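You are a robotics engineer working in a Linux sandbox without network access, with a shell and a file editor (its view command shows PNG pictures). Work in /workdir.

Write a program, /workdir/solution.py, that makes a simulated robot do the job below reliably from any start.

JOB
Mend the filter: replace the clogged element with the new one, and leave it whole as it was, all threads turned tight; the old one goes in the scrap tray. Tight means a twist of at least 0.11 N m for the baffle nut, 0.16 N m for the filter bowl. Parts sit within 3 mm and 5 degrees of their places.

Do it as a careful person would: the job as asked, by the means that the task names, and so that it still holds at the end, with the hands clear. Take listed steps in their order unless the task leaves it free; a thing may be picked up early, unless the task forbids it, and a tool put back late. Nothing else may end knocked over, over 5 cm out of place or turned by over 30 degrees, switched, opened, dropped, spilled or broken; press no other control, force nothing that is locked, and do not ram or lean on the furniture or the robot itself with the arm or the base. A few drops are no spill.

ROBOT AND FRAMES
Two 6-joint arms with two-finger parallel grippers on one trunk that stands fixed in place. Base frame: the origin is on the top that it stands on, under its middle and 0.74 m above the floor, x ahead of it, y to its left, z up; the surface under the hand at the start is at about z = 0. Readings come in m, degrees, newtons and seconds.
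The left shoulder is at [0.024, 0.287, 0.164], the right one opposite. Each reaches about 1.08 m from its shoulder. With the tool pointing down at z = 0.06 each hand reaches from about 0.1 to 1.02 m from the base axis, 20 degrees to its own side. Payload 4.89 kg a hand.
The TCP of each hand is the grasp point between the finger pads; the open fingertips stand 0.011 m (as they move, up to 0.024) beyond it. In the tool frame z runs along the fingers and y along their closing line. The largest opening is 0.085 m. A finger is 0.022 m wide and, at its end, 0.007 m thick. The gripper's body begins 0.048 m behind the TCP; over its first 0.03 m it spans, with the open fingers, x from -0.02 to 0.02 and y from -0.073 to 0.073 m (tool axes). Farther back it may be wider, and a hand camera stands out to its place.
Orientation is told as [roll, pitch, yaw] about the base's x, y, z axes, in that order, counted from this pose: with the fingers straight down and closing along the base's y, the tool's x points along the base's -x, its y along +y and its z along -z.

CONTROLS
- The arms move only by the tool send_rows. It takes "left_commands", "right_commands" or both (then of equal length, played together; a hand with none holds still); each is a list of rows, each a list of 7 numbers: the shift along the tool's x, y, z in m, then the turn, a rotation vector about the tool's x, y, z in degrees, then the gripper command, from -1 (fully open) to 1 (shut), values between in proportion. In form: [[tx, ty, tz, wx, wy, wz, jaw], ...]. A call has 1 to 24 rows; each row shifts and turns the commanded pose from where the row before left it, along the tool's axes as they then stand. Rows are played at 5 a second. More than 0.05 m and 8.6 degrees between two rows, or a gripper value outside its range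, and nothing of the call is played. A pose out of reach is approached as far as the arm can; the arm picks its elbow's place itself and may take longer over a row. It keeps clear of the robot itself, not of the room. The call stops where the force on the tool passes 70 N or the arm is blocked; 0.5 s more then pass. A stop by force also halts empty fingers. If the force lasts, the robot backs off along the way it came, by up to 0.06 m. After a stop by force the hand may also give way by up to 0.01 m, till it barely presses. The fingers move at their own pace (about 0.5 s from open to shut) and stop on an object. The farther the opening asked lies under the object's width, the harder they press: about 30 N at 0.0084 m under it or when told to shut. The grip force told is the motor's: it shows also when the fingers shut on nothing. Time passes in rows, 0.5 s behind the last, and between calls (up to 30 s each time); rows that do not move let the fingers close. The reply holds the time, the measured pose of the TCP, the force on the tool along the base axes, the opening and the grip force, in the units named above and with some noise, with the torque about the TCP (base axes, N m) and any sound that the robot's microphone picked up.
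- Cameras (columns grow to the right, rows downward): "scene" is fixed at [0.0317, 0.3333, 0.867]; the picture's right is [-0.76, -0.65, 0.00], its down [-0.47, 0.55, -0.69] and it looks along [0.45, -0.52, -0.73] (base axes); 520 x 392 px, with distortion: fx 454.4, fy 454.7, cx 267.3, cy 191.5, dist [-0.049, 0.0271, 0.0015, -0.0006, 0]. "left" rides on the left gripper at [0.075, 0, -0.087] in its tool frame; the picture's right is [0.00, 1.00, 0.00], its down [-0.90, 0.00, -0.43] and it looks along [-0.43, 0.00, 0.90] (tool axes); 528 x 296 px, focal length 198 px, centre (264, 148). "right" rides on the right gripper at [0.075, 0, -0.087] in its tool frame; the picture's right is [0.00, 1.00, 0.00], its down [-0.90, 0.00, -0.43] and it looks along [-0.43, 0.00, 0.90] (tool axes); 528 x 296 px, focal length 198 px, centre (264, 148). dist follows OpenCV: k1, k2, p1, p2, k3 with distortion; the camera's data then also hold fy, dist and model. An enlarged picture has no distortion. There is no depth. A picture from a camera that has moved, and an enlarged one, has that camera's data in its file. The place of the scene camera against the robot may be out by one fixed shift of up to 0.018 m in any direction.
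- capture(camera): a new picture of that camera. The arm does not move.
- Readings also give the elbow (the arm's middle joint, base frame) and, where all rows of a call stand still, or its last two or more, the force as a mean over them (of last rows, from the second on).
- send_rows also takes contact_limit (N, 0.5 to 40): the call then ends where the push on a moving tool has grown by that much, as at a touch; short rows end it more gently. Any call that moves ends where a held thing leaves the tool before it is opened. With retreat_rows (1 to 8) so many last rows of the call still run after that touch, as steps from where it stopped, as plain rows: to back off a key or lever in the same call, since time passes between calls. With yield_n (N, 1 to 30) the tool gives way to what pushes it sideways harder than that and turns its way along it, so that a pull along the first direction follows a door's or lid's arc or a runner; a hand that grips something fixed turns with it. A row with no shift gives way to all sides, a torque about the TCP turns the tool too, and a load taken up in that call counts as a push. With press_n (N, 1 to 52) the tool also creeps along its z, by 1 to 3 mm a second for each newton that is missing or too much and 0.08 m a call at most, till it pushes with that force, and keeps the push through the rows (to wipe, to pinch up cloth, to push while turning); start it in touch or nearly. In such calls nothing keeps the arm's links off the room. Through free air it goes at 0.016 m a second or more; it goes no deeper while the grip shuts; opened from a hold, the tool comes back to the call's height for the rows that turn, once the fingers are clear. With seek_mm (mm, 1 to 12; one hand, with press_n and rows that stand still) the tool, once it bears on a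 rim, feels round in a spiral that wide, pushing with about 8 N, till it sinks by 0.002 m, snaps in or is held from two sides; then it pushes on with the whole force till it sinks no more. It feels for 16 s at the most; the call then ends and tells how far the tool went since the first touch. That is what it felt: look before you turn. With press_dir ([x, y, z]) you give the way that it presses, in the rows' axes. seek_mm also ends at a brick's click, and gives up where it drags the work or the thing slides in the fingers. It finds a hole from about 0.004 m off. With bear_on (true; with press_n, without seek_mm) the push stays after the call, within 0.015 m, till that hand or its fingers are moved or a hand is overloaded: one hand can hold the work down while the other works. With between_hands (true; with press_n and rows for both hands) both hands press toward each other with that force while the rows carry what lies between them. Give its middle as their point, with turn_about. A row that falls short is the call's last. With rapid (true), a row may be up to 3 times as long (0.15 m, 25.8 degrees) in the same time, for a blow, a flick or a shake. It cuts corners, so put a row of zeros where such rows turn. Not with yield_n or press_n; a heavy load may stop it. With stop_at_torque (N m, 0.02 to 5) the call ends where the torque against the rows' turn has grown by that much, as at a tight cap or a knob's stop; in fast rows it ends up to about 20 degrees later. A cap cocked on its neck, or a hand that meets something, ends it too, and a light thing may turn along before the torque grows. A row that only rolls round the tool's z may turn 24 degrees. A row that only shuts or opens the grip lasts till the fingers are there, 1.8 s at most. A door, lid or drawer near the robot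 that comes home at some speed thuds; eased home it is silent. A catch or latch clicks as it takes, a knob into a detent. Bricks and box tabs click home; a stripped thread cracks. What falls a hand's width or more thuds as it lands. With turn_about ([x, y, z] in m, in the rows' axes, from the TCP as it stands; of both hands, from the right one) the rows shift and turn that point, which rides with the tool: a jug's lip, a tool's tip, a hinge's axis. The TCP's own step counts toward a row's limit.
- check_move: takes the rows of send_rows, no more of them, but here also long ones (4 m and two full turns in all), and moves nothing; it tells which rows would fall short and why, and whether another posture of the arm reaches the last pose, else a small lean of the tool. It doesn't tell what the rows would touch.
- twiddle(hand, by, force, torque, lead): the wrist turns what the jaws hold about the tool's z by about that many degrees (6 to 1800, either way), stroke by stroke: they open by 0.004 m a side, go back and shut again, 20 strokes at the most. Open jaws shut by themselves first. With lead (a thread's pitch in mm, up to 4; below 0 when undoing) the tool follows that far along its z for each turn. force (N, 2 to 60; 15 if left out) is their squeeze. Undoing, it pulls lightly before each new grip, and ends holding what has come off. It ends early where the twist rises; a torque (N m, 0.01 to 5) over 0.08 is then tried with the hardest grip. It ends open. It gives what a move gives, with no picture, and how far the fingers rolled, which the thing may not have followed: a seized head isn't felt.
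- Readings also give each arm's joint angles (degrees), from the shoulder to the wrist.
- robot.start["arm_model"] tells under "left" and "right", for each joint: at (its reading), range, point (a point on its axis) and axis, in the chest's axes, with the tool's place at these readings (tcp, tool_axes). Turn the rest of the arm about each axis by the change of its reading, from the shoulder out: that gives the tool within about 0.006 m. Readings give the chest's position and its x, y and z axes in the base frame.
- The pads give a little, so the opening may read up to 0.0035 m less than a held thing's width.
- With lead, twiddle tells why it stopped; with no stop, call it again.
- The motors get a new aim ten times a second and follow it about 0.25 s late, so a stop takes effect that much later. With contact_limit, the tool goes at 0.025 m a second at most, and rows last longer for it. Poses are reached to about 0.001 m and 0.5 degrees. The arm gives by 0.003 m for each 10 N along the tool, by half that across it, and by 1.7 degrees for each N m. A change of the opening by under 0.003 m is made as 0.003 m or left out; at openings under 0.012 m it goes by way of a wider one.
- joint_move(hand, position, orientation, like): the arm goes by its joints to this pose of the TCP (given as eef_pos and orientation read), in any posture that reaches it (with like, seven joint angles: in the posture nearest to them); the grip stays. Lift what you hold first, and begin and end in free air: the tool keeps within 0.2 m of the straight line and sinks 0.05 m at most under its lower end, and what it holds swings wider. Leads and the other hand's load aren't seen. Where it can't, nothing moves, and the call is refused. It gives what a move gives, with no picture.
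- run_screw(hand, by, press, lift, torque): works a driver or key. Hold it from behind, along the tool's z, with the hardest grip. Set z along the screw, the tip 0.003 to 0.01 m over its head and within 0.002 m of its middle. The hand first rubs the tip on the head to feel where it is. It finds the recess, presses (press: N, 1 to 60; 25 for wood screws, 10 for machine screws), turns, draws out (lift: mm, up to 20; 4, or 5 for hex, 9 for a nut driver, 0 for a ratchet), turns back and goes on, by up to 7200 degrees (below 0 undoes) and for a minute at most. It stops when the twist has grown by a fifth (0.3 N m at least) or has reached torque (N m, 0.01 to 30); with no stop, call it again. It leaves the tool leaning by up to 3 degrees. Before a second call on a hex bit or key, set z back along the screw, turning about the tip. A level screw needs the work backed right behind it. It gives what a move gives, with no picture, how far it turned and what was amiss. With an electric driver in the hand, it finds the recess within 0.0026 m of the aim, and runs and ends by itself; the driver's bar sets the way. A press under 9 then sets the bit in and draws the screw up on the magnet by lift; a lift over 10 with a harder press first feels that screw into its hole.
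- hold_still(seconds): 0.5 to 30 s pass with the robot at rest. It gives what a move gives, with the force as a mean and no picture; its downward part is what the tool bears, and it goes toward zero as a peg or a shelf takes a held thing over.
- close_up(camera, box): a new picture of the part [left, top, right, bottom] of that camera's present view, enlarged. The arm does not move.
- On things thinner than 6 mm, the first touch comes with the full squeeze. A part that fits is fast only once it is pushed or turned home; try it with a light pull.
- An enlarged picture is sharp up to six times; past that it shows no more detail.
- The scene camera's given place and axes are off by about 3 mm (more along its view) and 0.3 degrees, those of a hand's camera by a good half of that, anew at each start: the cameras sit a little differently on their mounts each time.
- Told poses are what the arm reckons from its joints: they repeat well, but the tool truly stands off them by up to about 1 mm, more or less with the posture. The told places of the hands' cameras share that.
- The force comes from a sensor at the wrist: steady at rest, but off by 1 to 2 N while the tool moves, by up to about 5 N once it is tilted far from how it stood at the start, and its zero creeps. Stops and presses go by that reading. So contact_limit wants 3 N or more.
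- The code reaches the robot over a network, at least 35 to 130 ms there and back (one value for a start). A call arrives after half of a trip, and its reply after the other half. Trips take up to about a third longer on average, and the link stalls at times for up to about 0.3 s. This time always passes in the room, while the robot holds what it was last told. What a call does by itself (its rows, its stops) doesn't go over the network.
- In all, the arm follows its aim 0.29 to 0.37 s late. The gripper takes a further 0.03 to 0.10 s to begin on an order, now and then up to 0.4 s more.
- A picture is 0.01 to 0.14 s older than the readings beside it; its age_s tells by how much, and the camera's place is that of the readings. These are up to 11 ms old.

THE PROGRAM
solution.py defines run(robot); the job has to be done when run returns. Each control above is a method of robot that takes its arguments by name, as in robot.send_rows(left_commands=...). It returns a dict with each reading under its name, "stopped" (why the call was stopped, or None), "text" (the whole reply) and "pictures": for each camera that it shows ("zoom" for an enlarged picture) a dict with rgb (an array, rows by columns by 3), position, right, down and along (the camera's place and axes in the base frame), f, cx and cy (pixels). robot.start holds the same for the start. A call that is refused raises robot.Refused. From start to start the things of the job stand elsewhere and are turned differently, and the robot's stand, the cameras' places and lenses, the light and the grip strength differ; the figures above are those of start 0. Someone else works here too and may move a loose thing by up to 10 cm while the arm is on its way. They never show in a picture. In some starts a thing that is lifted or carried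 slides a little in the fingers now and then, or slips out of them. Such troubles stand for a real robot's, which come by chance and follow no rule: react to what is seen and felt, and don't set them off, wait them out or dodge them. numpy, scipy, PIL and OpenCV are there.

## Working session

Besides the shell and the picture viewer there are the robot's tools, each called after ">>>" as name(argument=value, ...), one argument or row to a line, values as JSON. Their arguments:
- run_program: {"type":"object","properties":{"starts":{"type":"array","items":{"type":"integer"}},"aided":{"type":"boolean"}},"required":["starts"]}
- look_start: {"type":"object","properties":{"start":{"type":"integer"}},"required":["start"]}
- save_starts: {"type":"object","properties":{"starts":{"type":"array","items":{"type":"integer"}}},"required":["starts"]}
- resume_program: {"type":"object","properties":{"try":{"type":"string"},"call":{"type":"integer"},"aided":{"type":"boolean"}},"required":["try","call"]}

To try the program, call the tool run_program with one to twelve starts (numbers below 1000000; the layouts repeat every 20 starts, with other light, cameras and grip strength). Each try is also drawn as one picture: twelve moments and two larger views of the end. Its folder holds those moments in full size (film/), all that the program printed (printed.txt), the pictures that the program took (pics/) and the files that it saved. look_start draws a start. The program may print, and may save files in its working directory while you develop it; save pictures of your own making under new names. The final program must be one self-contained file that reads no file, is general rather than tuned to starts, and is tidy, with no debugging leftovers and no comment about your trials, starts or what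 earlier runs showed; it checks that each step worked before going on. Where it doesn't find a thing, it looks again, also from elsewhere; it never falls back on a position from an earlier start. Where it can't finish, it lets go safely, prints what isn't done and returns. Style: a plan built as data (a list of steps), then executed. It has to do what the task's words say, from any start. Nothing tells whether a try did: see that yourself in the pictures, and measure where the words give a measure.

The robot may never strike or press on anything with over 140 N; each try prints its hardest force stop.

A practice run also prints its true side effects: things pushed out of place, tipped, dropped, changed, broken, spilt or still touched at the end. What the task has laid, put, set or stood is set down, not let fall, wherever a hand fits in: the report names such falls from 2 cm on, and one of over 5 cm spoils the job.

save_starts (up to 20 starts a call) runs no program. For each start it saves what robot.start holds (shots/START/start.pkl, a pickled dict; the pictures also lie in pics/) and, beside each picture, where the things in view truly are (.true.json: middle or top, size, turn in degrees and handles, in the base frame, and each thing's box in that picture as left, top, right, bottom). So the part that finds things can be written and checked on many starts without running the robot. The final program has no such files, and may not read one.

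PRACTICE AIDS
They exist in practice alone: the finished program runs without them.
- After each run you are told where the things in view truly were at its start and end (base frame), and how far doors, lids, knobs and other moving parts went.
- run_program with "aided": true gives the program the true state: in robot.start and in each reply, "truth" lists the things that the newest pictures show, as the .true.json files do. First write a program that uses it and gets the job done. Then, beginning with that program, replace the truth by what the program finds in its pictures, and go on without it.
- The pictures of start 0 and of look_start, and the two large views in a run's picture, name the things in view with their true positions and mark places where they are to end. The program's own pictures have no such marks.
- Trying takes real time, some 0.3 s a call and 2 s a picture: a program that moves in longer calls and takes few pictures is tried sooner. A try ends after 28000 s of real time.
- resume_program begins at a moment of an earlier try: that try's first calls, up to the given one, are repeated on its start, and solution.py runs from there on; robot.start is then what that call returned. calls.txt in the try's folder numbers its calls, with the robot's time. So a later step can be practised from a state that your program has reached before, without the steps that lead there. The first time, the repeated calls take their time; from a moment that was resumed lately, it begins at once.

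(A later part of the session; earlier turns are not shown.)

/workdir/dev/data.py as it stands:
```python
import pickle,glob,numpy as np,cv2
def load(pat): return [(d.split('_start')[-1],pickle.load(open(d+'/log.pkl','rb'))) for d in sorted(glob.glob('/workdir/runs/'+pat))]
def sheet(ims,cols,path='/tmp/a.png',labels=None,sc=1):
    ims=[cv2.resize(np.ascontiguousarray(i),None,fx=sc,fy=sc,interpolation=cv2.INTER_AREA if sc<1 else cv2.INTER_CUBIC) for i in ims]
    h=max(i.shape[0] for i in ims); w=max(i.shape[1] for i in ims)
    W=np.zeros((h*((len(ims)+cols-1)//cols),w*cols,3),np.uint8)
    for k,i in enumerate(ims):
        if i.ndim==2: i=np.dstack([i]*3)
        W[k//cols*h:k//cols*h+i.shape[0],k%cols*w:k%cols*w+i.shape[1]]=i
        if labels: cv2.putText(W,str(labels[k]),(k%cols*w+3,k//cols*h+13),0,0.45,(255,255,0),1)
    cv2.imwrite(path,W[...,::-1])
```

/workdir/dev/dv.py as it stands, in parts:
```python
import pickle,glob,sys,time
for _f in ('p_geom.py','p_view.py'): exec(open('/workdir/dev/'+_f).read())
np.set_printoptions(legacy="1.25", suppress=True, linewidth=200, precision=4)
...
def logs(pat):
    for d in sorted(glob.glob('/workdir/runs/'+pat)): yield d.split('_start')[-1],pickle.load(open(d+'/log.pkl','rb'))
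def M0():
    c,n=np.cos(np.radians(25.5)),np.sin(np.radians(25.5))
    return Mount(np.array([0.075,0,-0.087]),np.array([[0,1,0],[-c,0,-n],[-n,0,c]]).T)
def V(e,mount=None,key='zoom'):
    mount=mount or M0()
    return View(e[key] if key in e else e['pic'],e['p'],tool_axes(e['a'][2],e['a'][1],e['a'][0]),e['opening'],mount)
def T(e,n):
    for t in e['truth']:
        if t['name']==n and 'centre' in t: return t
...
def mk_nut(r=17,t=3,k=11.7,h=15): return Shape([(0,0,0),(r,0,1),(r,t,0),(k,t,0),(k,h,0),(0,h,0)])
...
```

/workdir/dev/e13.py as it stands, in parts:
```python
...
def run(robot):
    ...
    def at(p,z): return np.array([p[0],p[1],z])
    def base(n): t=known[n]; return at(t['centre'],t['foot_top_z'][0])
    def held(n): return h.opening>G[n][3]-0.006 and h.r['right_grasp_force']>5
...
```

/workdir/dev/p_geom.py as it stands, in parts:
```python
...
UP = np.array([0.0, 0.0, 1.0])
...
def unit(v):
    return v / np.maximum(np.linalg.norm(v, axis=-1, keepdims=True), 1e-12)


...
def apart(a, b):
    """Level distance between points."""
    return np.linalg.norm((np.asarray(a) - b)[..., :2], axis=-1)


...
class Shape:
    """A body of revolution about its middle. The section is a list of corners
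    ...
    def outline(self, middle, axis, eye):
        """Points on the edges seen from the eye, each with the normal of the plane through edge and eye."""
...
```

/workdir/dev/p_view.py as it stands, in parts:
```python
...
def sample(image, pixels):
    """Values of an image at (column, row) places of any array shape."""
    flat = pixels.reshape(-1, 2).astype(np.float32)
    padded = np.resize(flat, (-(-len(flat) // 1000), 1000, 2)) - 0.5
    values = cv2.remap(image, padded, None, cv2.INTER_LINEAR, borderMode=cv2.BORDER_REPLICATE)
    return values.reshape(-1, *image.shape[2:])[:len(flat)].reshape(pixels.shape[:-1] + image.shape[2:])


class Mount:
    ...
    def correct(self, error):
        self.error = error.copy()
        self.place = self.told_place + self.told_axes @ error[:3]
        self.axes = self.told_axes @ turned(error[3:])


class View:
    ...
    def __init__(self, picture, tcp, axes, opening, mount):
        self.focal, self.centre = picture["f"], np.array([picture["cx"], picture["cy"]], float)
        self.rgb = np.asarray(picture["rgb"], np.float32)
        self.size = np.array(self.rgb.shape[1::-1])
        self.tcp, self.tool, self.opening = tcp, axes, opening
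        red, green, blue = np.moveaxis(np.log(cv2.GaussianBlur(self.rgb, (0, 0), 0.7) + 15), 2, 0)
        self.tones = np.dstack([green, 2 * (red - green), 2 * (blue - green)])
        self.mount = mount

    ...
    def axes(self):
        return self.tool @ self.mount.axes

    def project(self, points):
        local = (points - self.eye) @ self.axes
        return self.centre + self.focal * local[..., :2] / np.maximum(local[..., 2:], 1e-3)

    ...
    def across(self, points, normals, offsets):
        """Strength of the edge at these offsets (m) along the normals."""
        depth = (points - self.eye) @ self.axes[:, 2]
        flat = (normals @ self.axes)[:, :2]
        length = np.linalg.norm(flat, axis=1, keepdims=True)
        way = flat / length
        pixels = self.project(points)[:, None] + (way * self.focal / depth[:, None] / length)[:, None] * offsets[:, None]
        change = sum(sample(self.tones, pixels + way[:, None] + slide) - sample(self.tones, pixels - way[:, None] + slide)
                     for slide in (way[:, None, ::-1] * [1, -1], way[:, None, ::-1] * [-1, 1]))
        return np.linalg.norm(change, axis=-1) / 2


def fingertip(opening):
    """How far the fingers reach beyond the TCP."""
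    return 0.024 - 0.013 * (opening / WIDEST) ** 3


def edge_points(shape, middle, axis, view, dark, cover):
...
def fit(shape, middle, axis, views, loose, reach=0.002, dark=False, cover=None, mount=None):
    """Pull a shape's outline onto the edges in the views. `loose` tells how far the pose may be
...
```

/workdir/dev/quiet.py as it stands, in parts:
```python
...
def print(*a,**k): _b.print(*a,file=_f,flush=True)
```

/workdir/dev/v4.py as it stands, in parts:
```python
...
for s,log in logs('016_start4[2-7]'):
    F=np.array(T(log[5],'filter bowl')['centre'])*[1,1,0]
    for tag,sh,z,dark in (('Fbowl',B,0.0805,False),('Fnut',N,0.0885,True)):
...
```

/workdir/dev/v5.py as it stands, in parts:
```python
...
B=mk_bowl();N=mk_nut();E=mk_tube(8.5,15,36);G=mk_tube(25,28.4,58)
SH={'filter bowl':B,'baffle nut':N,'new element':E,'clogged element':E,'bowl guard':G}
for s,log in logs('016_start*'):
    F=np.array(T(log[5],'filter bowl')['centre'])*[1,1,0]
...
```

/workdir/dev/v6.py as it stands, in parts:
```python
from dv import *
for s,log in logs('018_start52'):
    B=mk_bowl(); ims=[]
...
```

View /tmp/a.png

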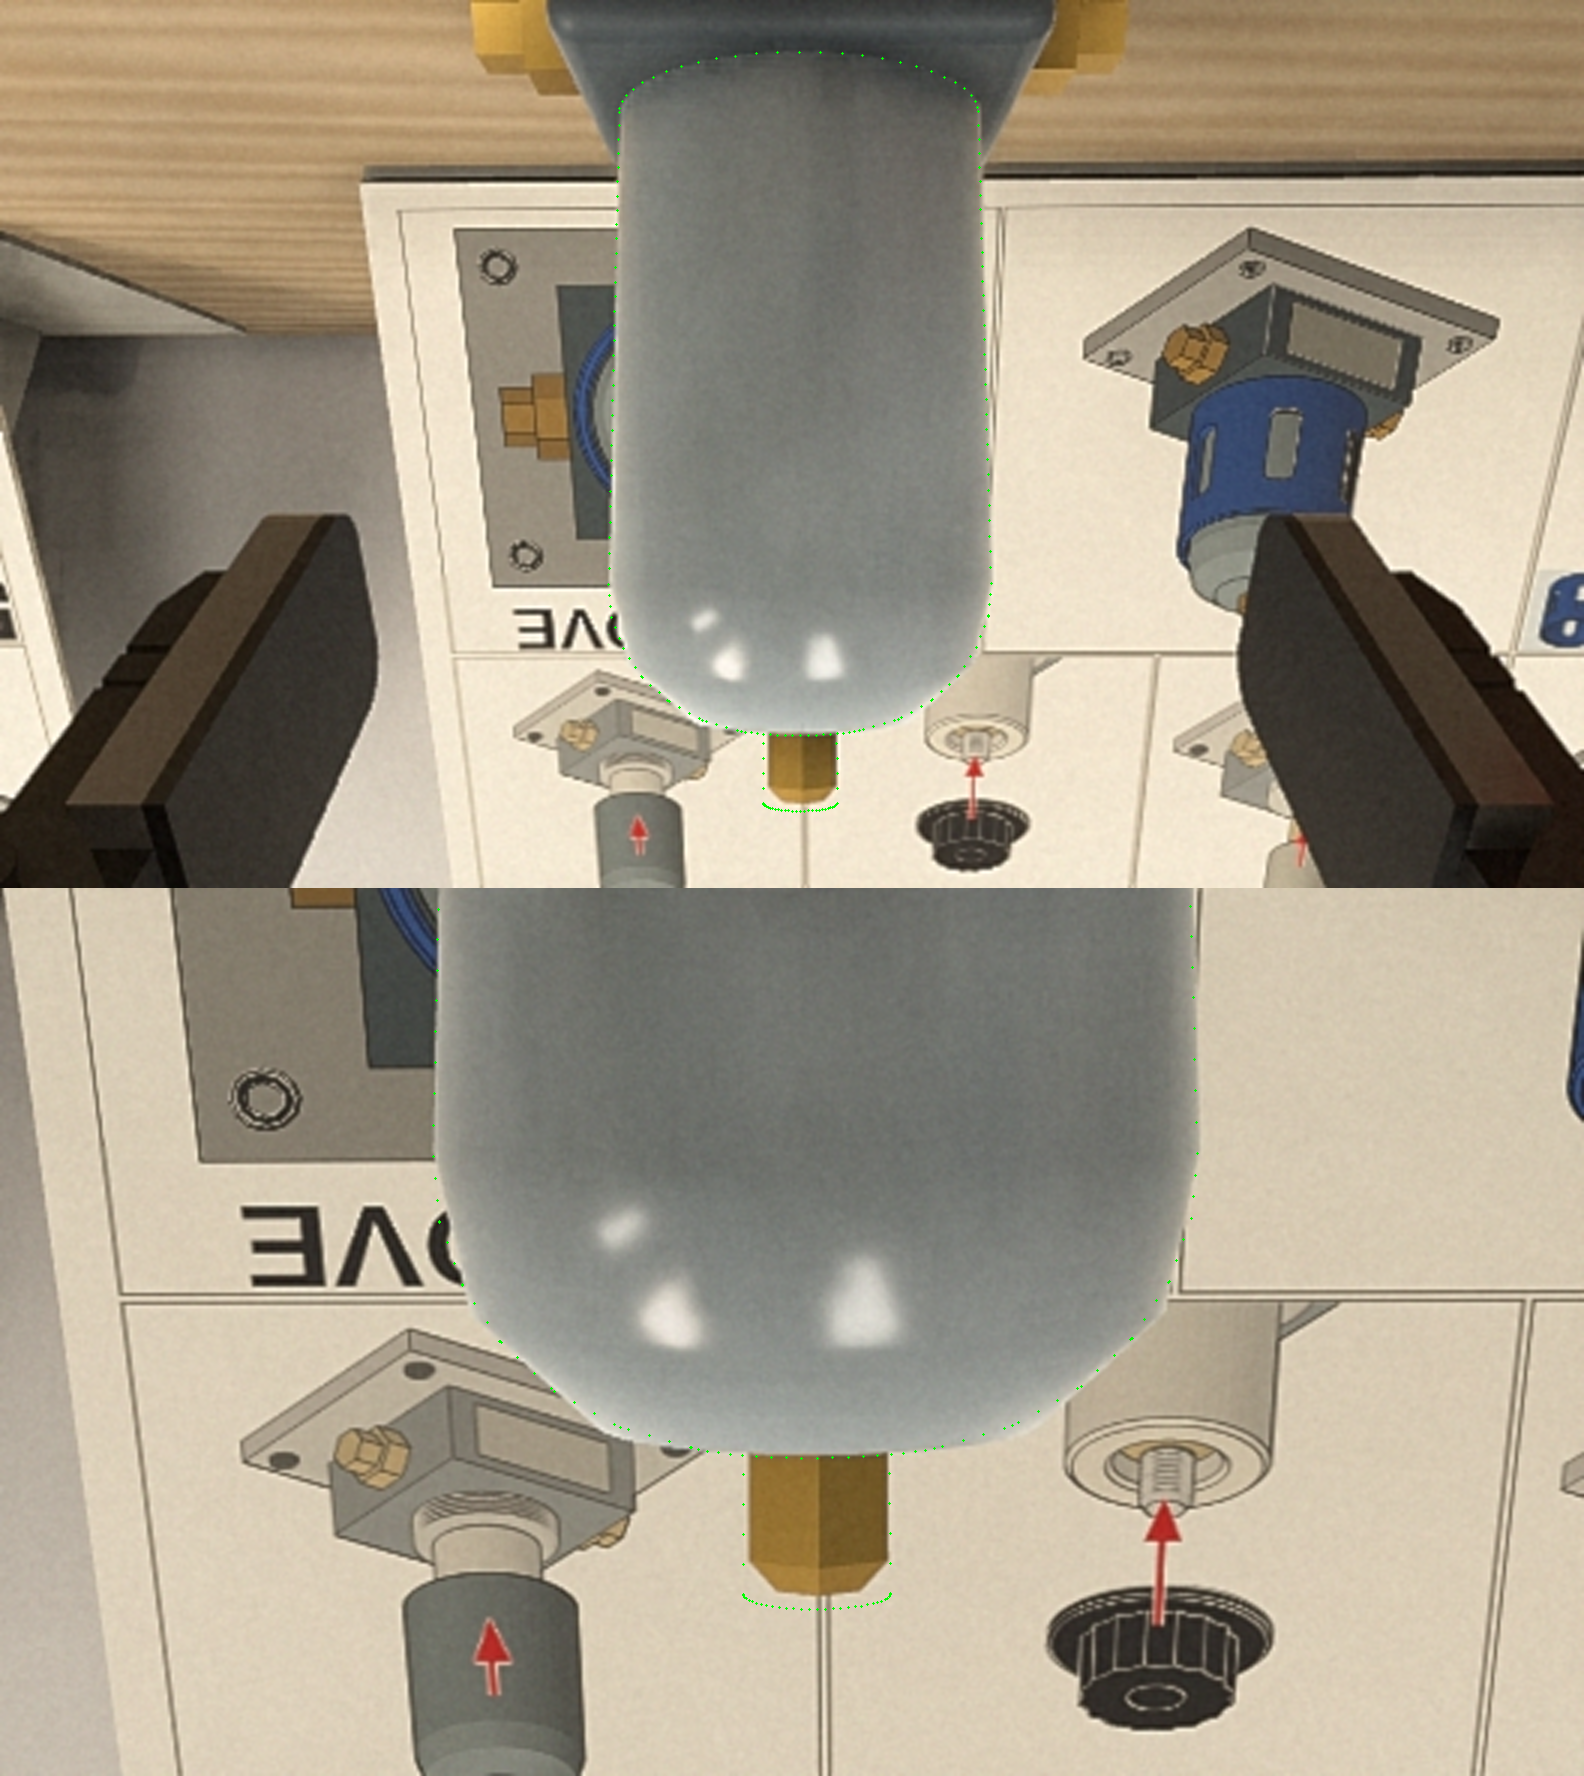

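```bash
cd /workdir/dev; cat > shapefit.py <<'E'
from dv import *
SEC={
'filter bowl':[(0,0,0),(24.3,0,1),(24.3,61,0),(22.3,70.5,0),(13.5,78,0),(4.6,79,1),(4.6,87,0),(3.2,89,0),(0,89,0)],
'baffle nut':[(0,0,0),(16.7,0,0),(17,0.5,0),(17,2.5,0),(16.5,3,0),(11.7,3,0),(11.7,15,0),(0,15,0)],
'bowl guard':[(25,0,0),(28.4,0,0),(28.4,57.2,0),(27.6,58,0),(25.6,58,0),(25,57.4,0)],
'element':[(8.5,0,0),(14.3,0,0),(15,0.7,0),(15,35.3,0),(14.3,36,0),(9.5,36,1),(8.5,35,0)]}
SEC={k:np.array(v,float) for k,v in SEC.items()}
Z={'filter bowl':.036,'baffle nut':.081,'bowl guard':.036,'element':.045}
obs=[];mounts={};axes={}
for s,log in logs('016_start*'):
    if s=='51': continue
    F=np.array(T(log[5],'filter bowl')['centre'])*[1,1,0]; mounts[s]=M0()
    axes[s]=fit(mk_nut(),F+[0,0,.0885],UP,[V(e,mounts[s]) for e in log if e['tag']=='Fnut'],[.003,.003,0,0,0],reach=.003,mount=mounts[s],dark=True)[0]*[1,1,0]
    first=set()
    for e in log:
        n=e['name']; tag=e['tag']
        if tag=='Fnut': n='baffle nut'
        elif tag=='Fbowl': n='filter bowl'
        elif tag not in('over','near','left','grip'): continue
        t=T(e,n)
        if not t or t['tilt']>0: continue
        c=np.array(t['centre']); on=apart(c,F)<.005; k='element' if 'element' in n else n
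        if on and (n=='bowl guard' or n=='clogged element' or abs(t['foot_top_z'][0]-Z[k])>.0011): continue
        if n=='clogged element' or (tag=='grip' and not on): continue
        e={q:e[q] for q in('zoom','p','a','opening')}
        obs.append(dict(s=s,k=k,e=e,fixed=on and k in('filter bowl','baffle nut'),xy=c*[1,1,0],z=Z[k] if on else 0))
    del log
for s,log in logs('018_start52'):
    for e in log: obs.append(dict(s=s,k='filter bowl',e=e,fixed=True,z=.036,w=8))
print(len(obs))
idx={};n=0
for k in SEC: idx[k]=n; n+=2*len(SEC[k])
for s in mounts: idx[s]=n; n+=8
for o in obs:
    if not o['fixed']: o['i']=n; n+=2
S0={k:v.copy() for k,v in SEC.items()}
for it in range(7):
    H=np.zeros((n,n));g=np.zeros(n); SH={k:Shape(v) for k,v in SEC.items()}; sup={k:[] for k in SEC}
    for o in obs:
        k=o['k'];sh=SH[k];v=V(o['e'],mounts[o['s']]); m=(axes[o['s']] if o['fixed'] else o['xy'])+[0,0,o['z']+sh.height/2]
        if it==0 and not o['fixed']: m=fit(sh,m,UP,[v],[.002,.002,0,0,0],dark=k=='baffle nut')[0]; o['xy']=m*[1,1,0]
        P,M=edge_points(sh,m,UP,v,k=='baffle nut',None)
        if len(P)<10: continue
        w=max(0.0007 if it<3 else 0.0005,1.5*np.linalg.norm(m-v.eye)/v.focal); off=np.linspace(-1.5*w,1.5*w,61); st=v.across(P,M,off)
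        pk=st[:,1:-1]; me=np.sqrt(pk)*np.exp(-.5*(off[1:-1]/w)**2)*((pk>=st[:,:-2])&(pk>st[:,2:])); b=me.argmax(1); ar=np.arange(len(P))
        gap=off[1:-1][b]; W=(me[ar,b]>0)*np.clip(pk[ar,b]/.08-.5,0,1)/(1+(gap/(.6*w))**2)**2; sup[k].append(W.mean()); W=W*o.get('w',1)
        rel=P-m; rz=np.stack([np.hypot(rel[:,0],rel[:,1]),rel[:,2]],1); er=unit(rel*[1,1,0]); C=sh.corners; C2=np.roll(C,-1,0)
        t=np.clip(((rz[:,None]-C)*(C2-C)).sum(-1)/((C2-C)**2).sum(-1),0,1); d=np.linalg.norm(rz[:,None]-C-t[...,None]*(C2-C),axis=-1); j=d.argmin(1); tj=t[ar,j]
        A=np.zeros((len(P),len(C),2)); mm=np.stack([(M*er).sum(1),M[:,2]],1)
        A[ar,j]+=mm*(1-tj)[:,None]; A[ar,(j+1)%len(C)]+=mm*tj[:,None]
        J=np.hstack([A.reshape(len(P),-1),-M@v.axes,-np.cross(P-v.eye,M)@v.axes,M[:,:2]])
        I=np.r_[idx[k]+np.arange(2*len(C)),idx[o['s']]+np.arange(6),(idx[o['s']]+6 if o['fixed'] else o['i'])+np.arange(2)]
        H[np.ix_(I,I)]+=(J.T*W)@J; g[I]+=(J.T*W)@gap
    pr=np.full(n,1e-3); cur=np.zeros(n)
    for k in SEC:
        p=np.full(SEC[k].shape,3.0); p[S0[k][:,0]==0,0]=1e9; p[(S0[k][:,1]==0)|(S0[k][:,1]==S0[k][:,1].max()),1]=1e9
        pr[idx[k]:idx[k]+p.size]=p.ravel(); cur[idx[k]:idx[k]+p.size]=(SEC[k]-S0[k]).ravel()/1000
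    for s in mounts: pr[idx[s]:idx[s]+6]=[.3]*3+[.08]*3; cur[idx[s]:idx[s]+6]=mounts[s].error
    x=np.linalg.solve(H+np.diag(pr),g-pr*cur)
    for k in SEC: SEC[k][:,:2]+=x[idx[k]:idx[k]+2*len(SEC[k])].reshape(-1,2)*1000
    for s in mounts: mounts[s].correct(mounts[s].error+x[idx[s]:idx[s]+6]); axes[s][:2]+=x[idx[s]+6:idx[s]+8]
    for o in obs:
        if not o['fixed']: o['xy'][:2]+=x[o['i']:o['i']+2]
    print(it,{k:round(np.mean(v),3) for k,v in sup.items()})
for k in SEC: print(k,np.round(SEC[k],2).tolist())
for s in mounts: print(s,mounts[s].error*1000,axes[s]*1000)
pickle.dump(({s:m.error for s,m in mounts.items()},axes),open('mounts.pkl','wb'))
E
sed -i 's/S0={k:v.copy() for k,v in SEC.items()}/S0={k:v[:,:2].copy() for k,v in SEC.items()}/; s/p=np.full(SEC\[k\].shape,3.0)/p=np.full(S0[k].shape,3.0)/; s/(SEC\[k\]-S0\[k\]).ravel/(SEC[k][:,:2]-S0[k]).ravel/' shapefit.py; time python3 shapefit.py
```

```text
316
0 {'filter bowl': 0.319, 'baffle nut': 0.692, 'bowl guard': 0.511, 'element': 0.466}
1 {'filter bowl': 0.553, 'baffle nut': 0.731, 'bowl guard': 0.7, 'element': 0.65}
2 {'filter bowl': 0.691, 'baffle nut': 0.748, 'bowl guard': 0.825, 'element': 0.721}
3 {'filter bowl': 0.709, 'baffle nut': 0.68, 'bowl guard': 0.871, 'element': 0.717}
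4 {'filter bowl': 0.723, 'baffle nut': 0.673, 'bowl guard': 0.887, 'element': 0.72}
5 {'filter bowl': 0.737, 'baffle nut': 0.666, 'bowl guard': 0.892, 'element': 0.722}
6 {'filter bowl': 0.751, 'baffle nut': 0.668, 'bowl guard': 0.893, 'element': 0.719}
filter bowl [[-0.0, 0.0, 0.0], [24.67, 0.0, 1.0], [24.65, 62.0, 0.0], [22.47, 71.37, 0.0], [13.6, 78.0, 0.0], [4.42, 80.15, 1.0], [4.28, 87.31, 0.0], [3.26, 89.0, 0.0], [0.0, 89.0, 0.0]]
baffle nut [[-0.0, 0.0, 0.0], [16.62, 0.0, 0.0], [16.74, 0.19, 0.0], [16.86, 2.15, 0.0], [16.52, 3.01, 0.0], [12.06, 3.02, 0.0], [11.52, 15.0, 0.0], [-0.0, 15.0, 0.0]]
bowl guard [[25.33, 0.0, 0.0], [28.78, 0.0, 0.0], [28.59, 56.64, 0.0], [27.6, 58.0, 0.0], [25.6, 58.0, 0.0], [25.27, 57.1, 0.0]]
element [[8.1, -0.0, 0.0], [14.3, -0.0, 0.0], [15.13, 0.28, 0.0], [15.14, 34.51, 0.0], [14.15, 36.0, 0.0], [8.9, 36.0, 1.0], [7.9, 34.69, 0.0]]
42 [ 0.6395  1.6265 -0.6144 -0.1424  0.3624 -0.173 ] [348.2914  -0.2368   0.    ]
43 [0.4412 0.9992 4.4429 1.091  1.1581 0.5034] [347.9187  49.8256   0.    ]
44 [-0.2643  0.6942 -0.07   -0.377   0.0085  0.1219] [298.2511 -50.0024   0.    ]
45 [ 0.0025  1.4021  1.561   0.1418 -0.5681 -0.3101] [347.9912 -50.2616   0.    ]
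46 [ 0.6263  0.1692  0.6044  1.5225  0.0709 -0.2954] [347.9673  49.7259   0.    ]
47 [ 1.1261 -0.0544  2.0505  0.4241 -1.2855 -0.8988] [298.1244 -49.8423   0.    ]
48 [-0.8326  0.0392 -2.2786  1.5569 -1.8023 -0.6425] [298.1375 -49.8719   0.    ]
49 [0.1456 0.155  0.6771 1.2451 1.4841 0.6439] [348.6304 -50.4936   0.    ]
50 [ 1.1384  0.7187 -2.1315  2.1809  1.2284  0.155 ] [297.5568 -50.022    0.    ]
52 [-0.3599  0.2362 -0.5476  0.7678  0.7458  0.3739] [348.1089   0.0634   0.    ]
53 [-1.5642 -0.1257 -3.7768  2.2041 -1.0646 -0.2134] [297.979  -50.3972   0.    ]
real	0m13.810s
user	0m13.231s
sys	0m0.557s
```

```bash
cd /workdir/dev; python3 - <<'E'
s=open('p_view.py').read()
s=s.replace('''        red, green, blue = np.moveaxis(np.log(cv2.GaussianBlur(self.rgb, (0, 0), 0.7) + 15), 2, 0)
        self.tones = np.dstack([green, 2 * (red - green), 2 * (blue - green)])
''','''        self.smooth = cv2.GaussianBlur(self.rgb, (0, 0), 0.7)
''')
a=s.index('        change = sum('); b=s.index('def fingertip')
s=s[:a]+'''        along = way[:, None, ::-1] * [1, -1]
        ahead, behind = (sample(self.smooth, pixels + side * way[:, None] + along)
                         + sample(self.smooth, pixels + side * way[:, None] - along) for side in (1, -1))
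        red, green, blue = np.moveaxis((ahead - behind) / (ahead.mean(axis=1, keepdims=True) + 30), 2, 0)
        return np.sqrt(green ** 2 + 4 * (red - green) ** 2 + 4 * (blue - green) ** 2)


'''+s[b:]
open('p_view.py','w').write(s)
E
sed -i 's/for it in range(7)/for it in range(10)/' shapefit.py; python3 shapefit.py
```

```text
316
0 {'filter bowl': 0.374, 'baffle nut': 0.724, 'bowl guard': 0.579, 'element': 0.556}
1 {'filter bowl': 0.627, 'baffle nut': 0.758, 'bowl guard': 0.747, 'element': 0.683}
2 {'filter bowl': 0.726, 'baffle nut': 0.766, 'bowl guard': 0.871, 'element': 0.733}
3 {'filter bowl': 0.728, 'baffle nut': 0.697, 'bowl guard': 0.904, 'element': 0.733}
4 {'filter bowl': 0.747, 'baffle nut': 0.69, 'bowl guard': 0.909, 'element': 0.74}
5 {'filter bowl': 0.764, 'baffle nut': 0.684, 'bowl guard': 0.912, 'element': 0.742}
6 {'filter bowl': 0.777, 'baffle nut': 0.68, 'bowl guard': 0.912, 'element': 0.744}
7 {'filter bowl': 0.785, 'baffle nut': 0.678, 'bowl guard': 0.914, 'element': 0.742}
8 {'filter bowl': 0.788, 'baffle nut': 0.677, 'bowl guard': 0.916, 'element': 0.744}
9 {'filter bowl': 0.79, 'baffle nut': 0.675, 'bowl guard': 0.916, 'element': 0.743}
filter bowl [[-0.0, 0.0, 0.0], [24.57, 0.0, 1.0], [24.56, 61.94, 0.0], [22.07, 72.07, 0.0], [13.56, 78.52, 0.0], [4.54, 79.96, 1.0], [4.39, 87.22, 0.0], [3.16, 89.0, 0.0], [0.0, 89.0, 0.0]]
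baffle nut [[-0.0, 0.0, 0.0], [16.67, 0.0, 0.0], [16.84, 0.18, 0.0], [16.92, 2.06, 0.0], [16.53, 3.0, 0.0], [12.11, 3.04, 0.0], [11.45, 15.0, 0.0], [-0.0, 15.0, 0.0]]
bowl guard [[25.44, 0.0, 0.0], [28.55, 0.0, 0.0], [28.46, 56.92, 0.0], [27.6, 58.0, 0.0], [25.71, 58.0, 0.0], [25.44, 57.28, 0.0]]
element [[8.27, -0.0, 0.0], [14.3, -0.0, 0.0], [15.03, 0.38, 0.0], [15.04, 34.55, 0.0], [14.06, 36.0, 0.0], [8.94, 36.0, 1.0], [8.03, 34.67, 0.0]]
42 [ 0.6205  1.523  -0.1638 -0.2506  0.5283 -0.1065] [348.2936  -0.2316   0.    ]
43 [0.4443 0.8612 4.8659 0.7586 1.1068 0.4664] [347.8993  49.8176   0.    ]
44 [-0.26    0.588   0.2548 -0.7548  0.0139  0.1364] [298.2707 -49.9985   0.    ]
45 [ 0.0228  1.303   1.9561 -0.1519 -0.6882 -0.364 ] [347.996  -50.2644   0.    ]
46 [ 0.6522  0.0692  0.948   1.263  -0.0497 -0.3444] [347.9706  49.7258   0.    ]
47 [ 1.1369 -0.1684  2.4243  0.0066 -1.3115 -0.8771] [298.1281 -49.8486   0.    ]
48 [-0.8267 -0.0125 -1.8403  1.5493 -1.8107 -0.6634] [298.1449 -49.8654   0.    ]
49 [0.1489 0.1574 1.1469 1.7356 1.4983 0.62  ] [348.6263 -50.49     0.    ]
50 [ 1.1438  0.5994 -1.7716  1.8386  1.1882  0.1306] [297.5521 -50.0348   0.    ]
52 [-0.4099  0.1563 -0.0477  0.6821  0.997   0.1521] [348.1069   0.0639   0.    ]
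53 [-1.5703 -0.232  -3.4061  1.8646 -1.0164 -0.1964] [297.9919 -50.4022   0.    ]
```

```bash
cd /workdir/dev; cat >> dv.py <<'E'
BOWL=Shape([(0,0,0),(24.55,0,1),(24.55,62,0),(22.1,72,0),(13.6,78.5,0),(4.5,80,1),(4.4,87.2,0),(3.2,89,0),(0,89,0)])
NUT=Shape([(0,0,0),(16.7,0,0),(16.9,0.3,0),(16.9,2.2,0),(16.5,3,0),(11.7,3,0),(11.5,15,0),(0,15,0)])
GUARD=Shape([(25.4,0.7,0),(25.7,0,0),(27.8,0,0),(28.5,0.7,0),(28.5,57,0),(27.6,58,0),(25.7,58,0),(25.4,57.3,0)])
ELEM=Shape([(8.05,1.3,0),(8.9,0,1),(14.2,0,0),(15.03,0.8,0),(15.03,34.8,0),(14.1,36,0),(8.9,36,1),(8.05,34.7,0)])
SH={'filter bowl':BOWL,'baffle nut':NUT,'new element':ELEM,'clogged element':ELEM,'bowl guard':GUARD}
def MT(s):
    m=M0(); E=pickle.load(open('/workdir/dev/mounts.pkl','rb'))[0]
    if s in E: m.correct(E[s])
    return m
E
cat > v7.py <<'E'
from dv import *
def lab(rgb):
    r,g,b=np.moveaxis(np.log(cv2.GaussianBlur(rgb,(0,0),0.8)+8),2,0); return np.dstack([r-g,b-g,g])
D={}
for s,log in logs('016_start*'):
    m=MT(s); t=lab(V(log[1]).rgb); w=np.median(t[:130].reshape(-1,3),0); print(s,w)
    for e in log:
        if e['tag'] in('over','near','left'):
            n=e['name']; tt=T(e,n)
            if not tt or tt['tilt']>0 or (tt['foot_top_z'][0]>.01 and n in('bowl guard','clogged element','new element') and n!='clogged element'): continue
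            v=V(e,m,'pic'); t=lab(v.rgb); wood=np.hypot(t[...,0]-w[0],t[...,1]-w[1])<.05; L=np.median(t[wood][:,2]); t=t-[w[0],w[1],L]
            P,_=SH[n].outline(np.array(tt['centre']),UP,v.eye); mask=np.zeros(t.shape[:2],np.uint8); cv2.fillConvexPoly(mask,cv2.convexHull(v.project(P).astype(np.int32)),1)
            mask=cv2.erode(mask,np.ones((5,5)))>0; x=t[mask]; D.setdefault(n,[]).append(x[np.random.choice(len(x),150)])
            if e['tag']=='over': x=t[:120].reshape(-1,3); D.setdefault('all',[]).append(x[np.random.choice(len(x),300)])
ims=[];lb=[]
for n,x in D.items():
    x=np.vstack(x); print(n,np.percentile(x,[5,25,50,75,95],axis=0).T.round(2).tolist())
    for i,j,rg in((0,1,[[-.8,1.0],[-.8,1.0]]),(2,1,[[-2.2,1],[-.8,1.0]])):
        H=np.histogram2d(x[:,j],x[:,i],bins=150,range=rg[::-1])[0]; im=(np.log1p(H)/np.log1p(H.max())*255).astype(np.uint8); im=np.dstack([im]*3)
        im[int(-rg[1][0]/(rg[1][1]-rg[1][0])*150),::3,0]=255; im[::3,int(-rg[0][0]/(rg[0][1]-rg[0][0])*150),0]=255; ims.append(im); lb.append(n+' '+'abL'[i]+'-b')
sheet(ims,4,labels=lb,sc=2.6)
E
python3 v7.py
```

```text
42 [ 0.1241 -0.1927  4.8407]
43 [ 0.0892 -0.1646  4.9589]
44 [ 0.1933 -0.2283  4.6725]
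45 [ 0.1023 -0.1893  4.778 ]
46 [ 0.1544 -0.2335  4.872 ]
47 [ 0.1222 -0.2351  4.8981]
48 [ 0.1612 -0.2288  4.9721]
49 [ 0.1485 -0.2223  4.7899]
50 [ 0.1407 -0.2372  4.9565]
51 [ 0.1433 -0.2397  4.8449]
52 [ 0.1636 -0.2622  4.941 ]
53 [ 0.1234 -0.2199  4.861 ]
bowl guard [[-0.51, -0.38, -0.22, -0.04, -0.01], [0.06, 0.13, 0.53, 0.64, 0.72], [-1.31, -1.03, -0.86, -0.57, -0.27]]
filter bowl [[-0.2, -0.19, -0.18, -0.17, -0.07], [0.05, 0.2, 0.22, 0.23, 0.23], [-0.15, 0.1, 0.17, 0.25, 0.37]]
all [[-0.13, -0.02, 0.0, 0.02, 0.72], [-0.03, -0.01, 0.0, 0.08, 0.24], [-1.03, -0.31, -0.03, 0.08, 0.21]]
baffle nut [[-0.14, -0.12, -0.1, -0.08, -0.03], [0.08, 0.15, 0.18, 0.2, 0.22], [-1.81, -1.54, -1.32, -1.21, -1.09]]
clogged element [[-0.1, 0.09, 0.12, 0.14, 0.19], [-0.26, -0.16, -0.12, -0.06, 0.17], [-1.54, -0.72, -0.53, -0.39, 0.13]]
new element [[-0.13, -0.12, -0.11, -0.1, -0.09], [0.11, 0.13, 0.15, 0.16, 0.17], [-1.05, -0.23, 0.24, 0.44, 0.54]]
```

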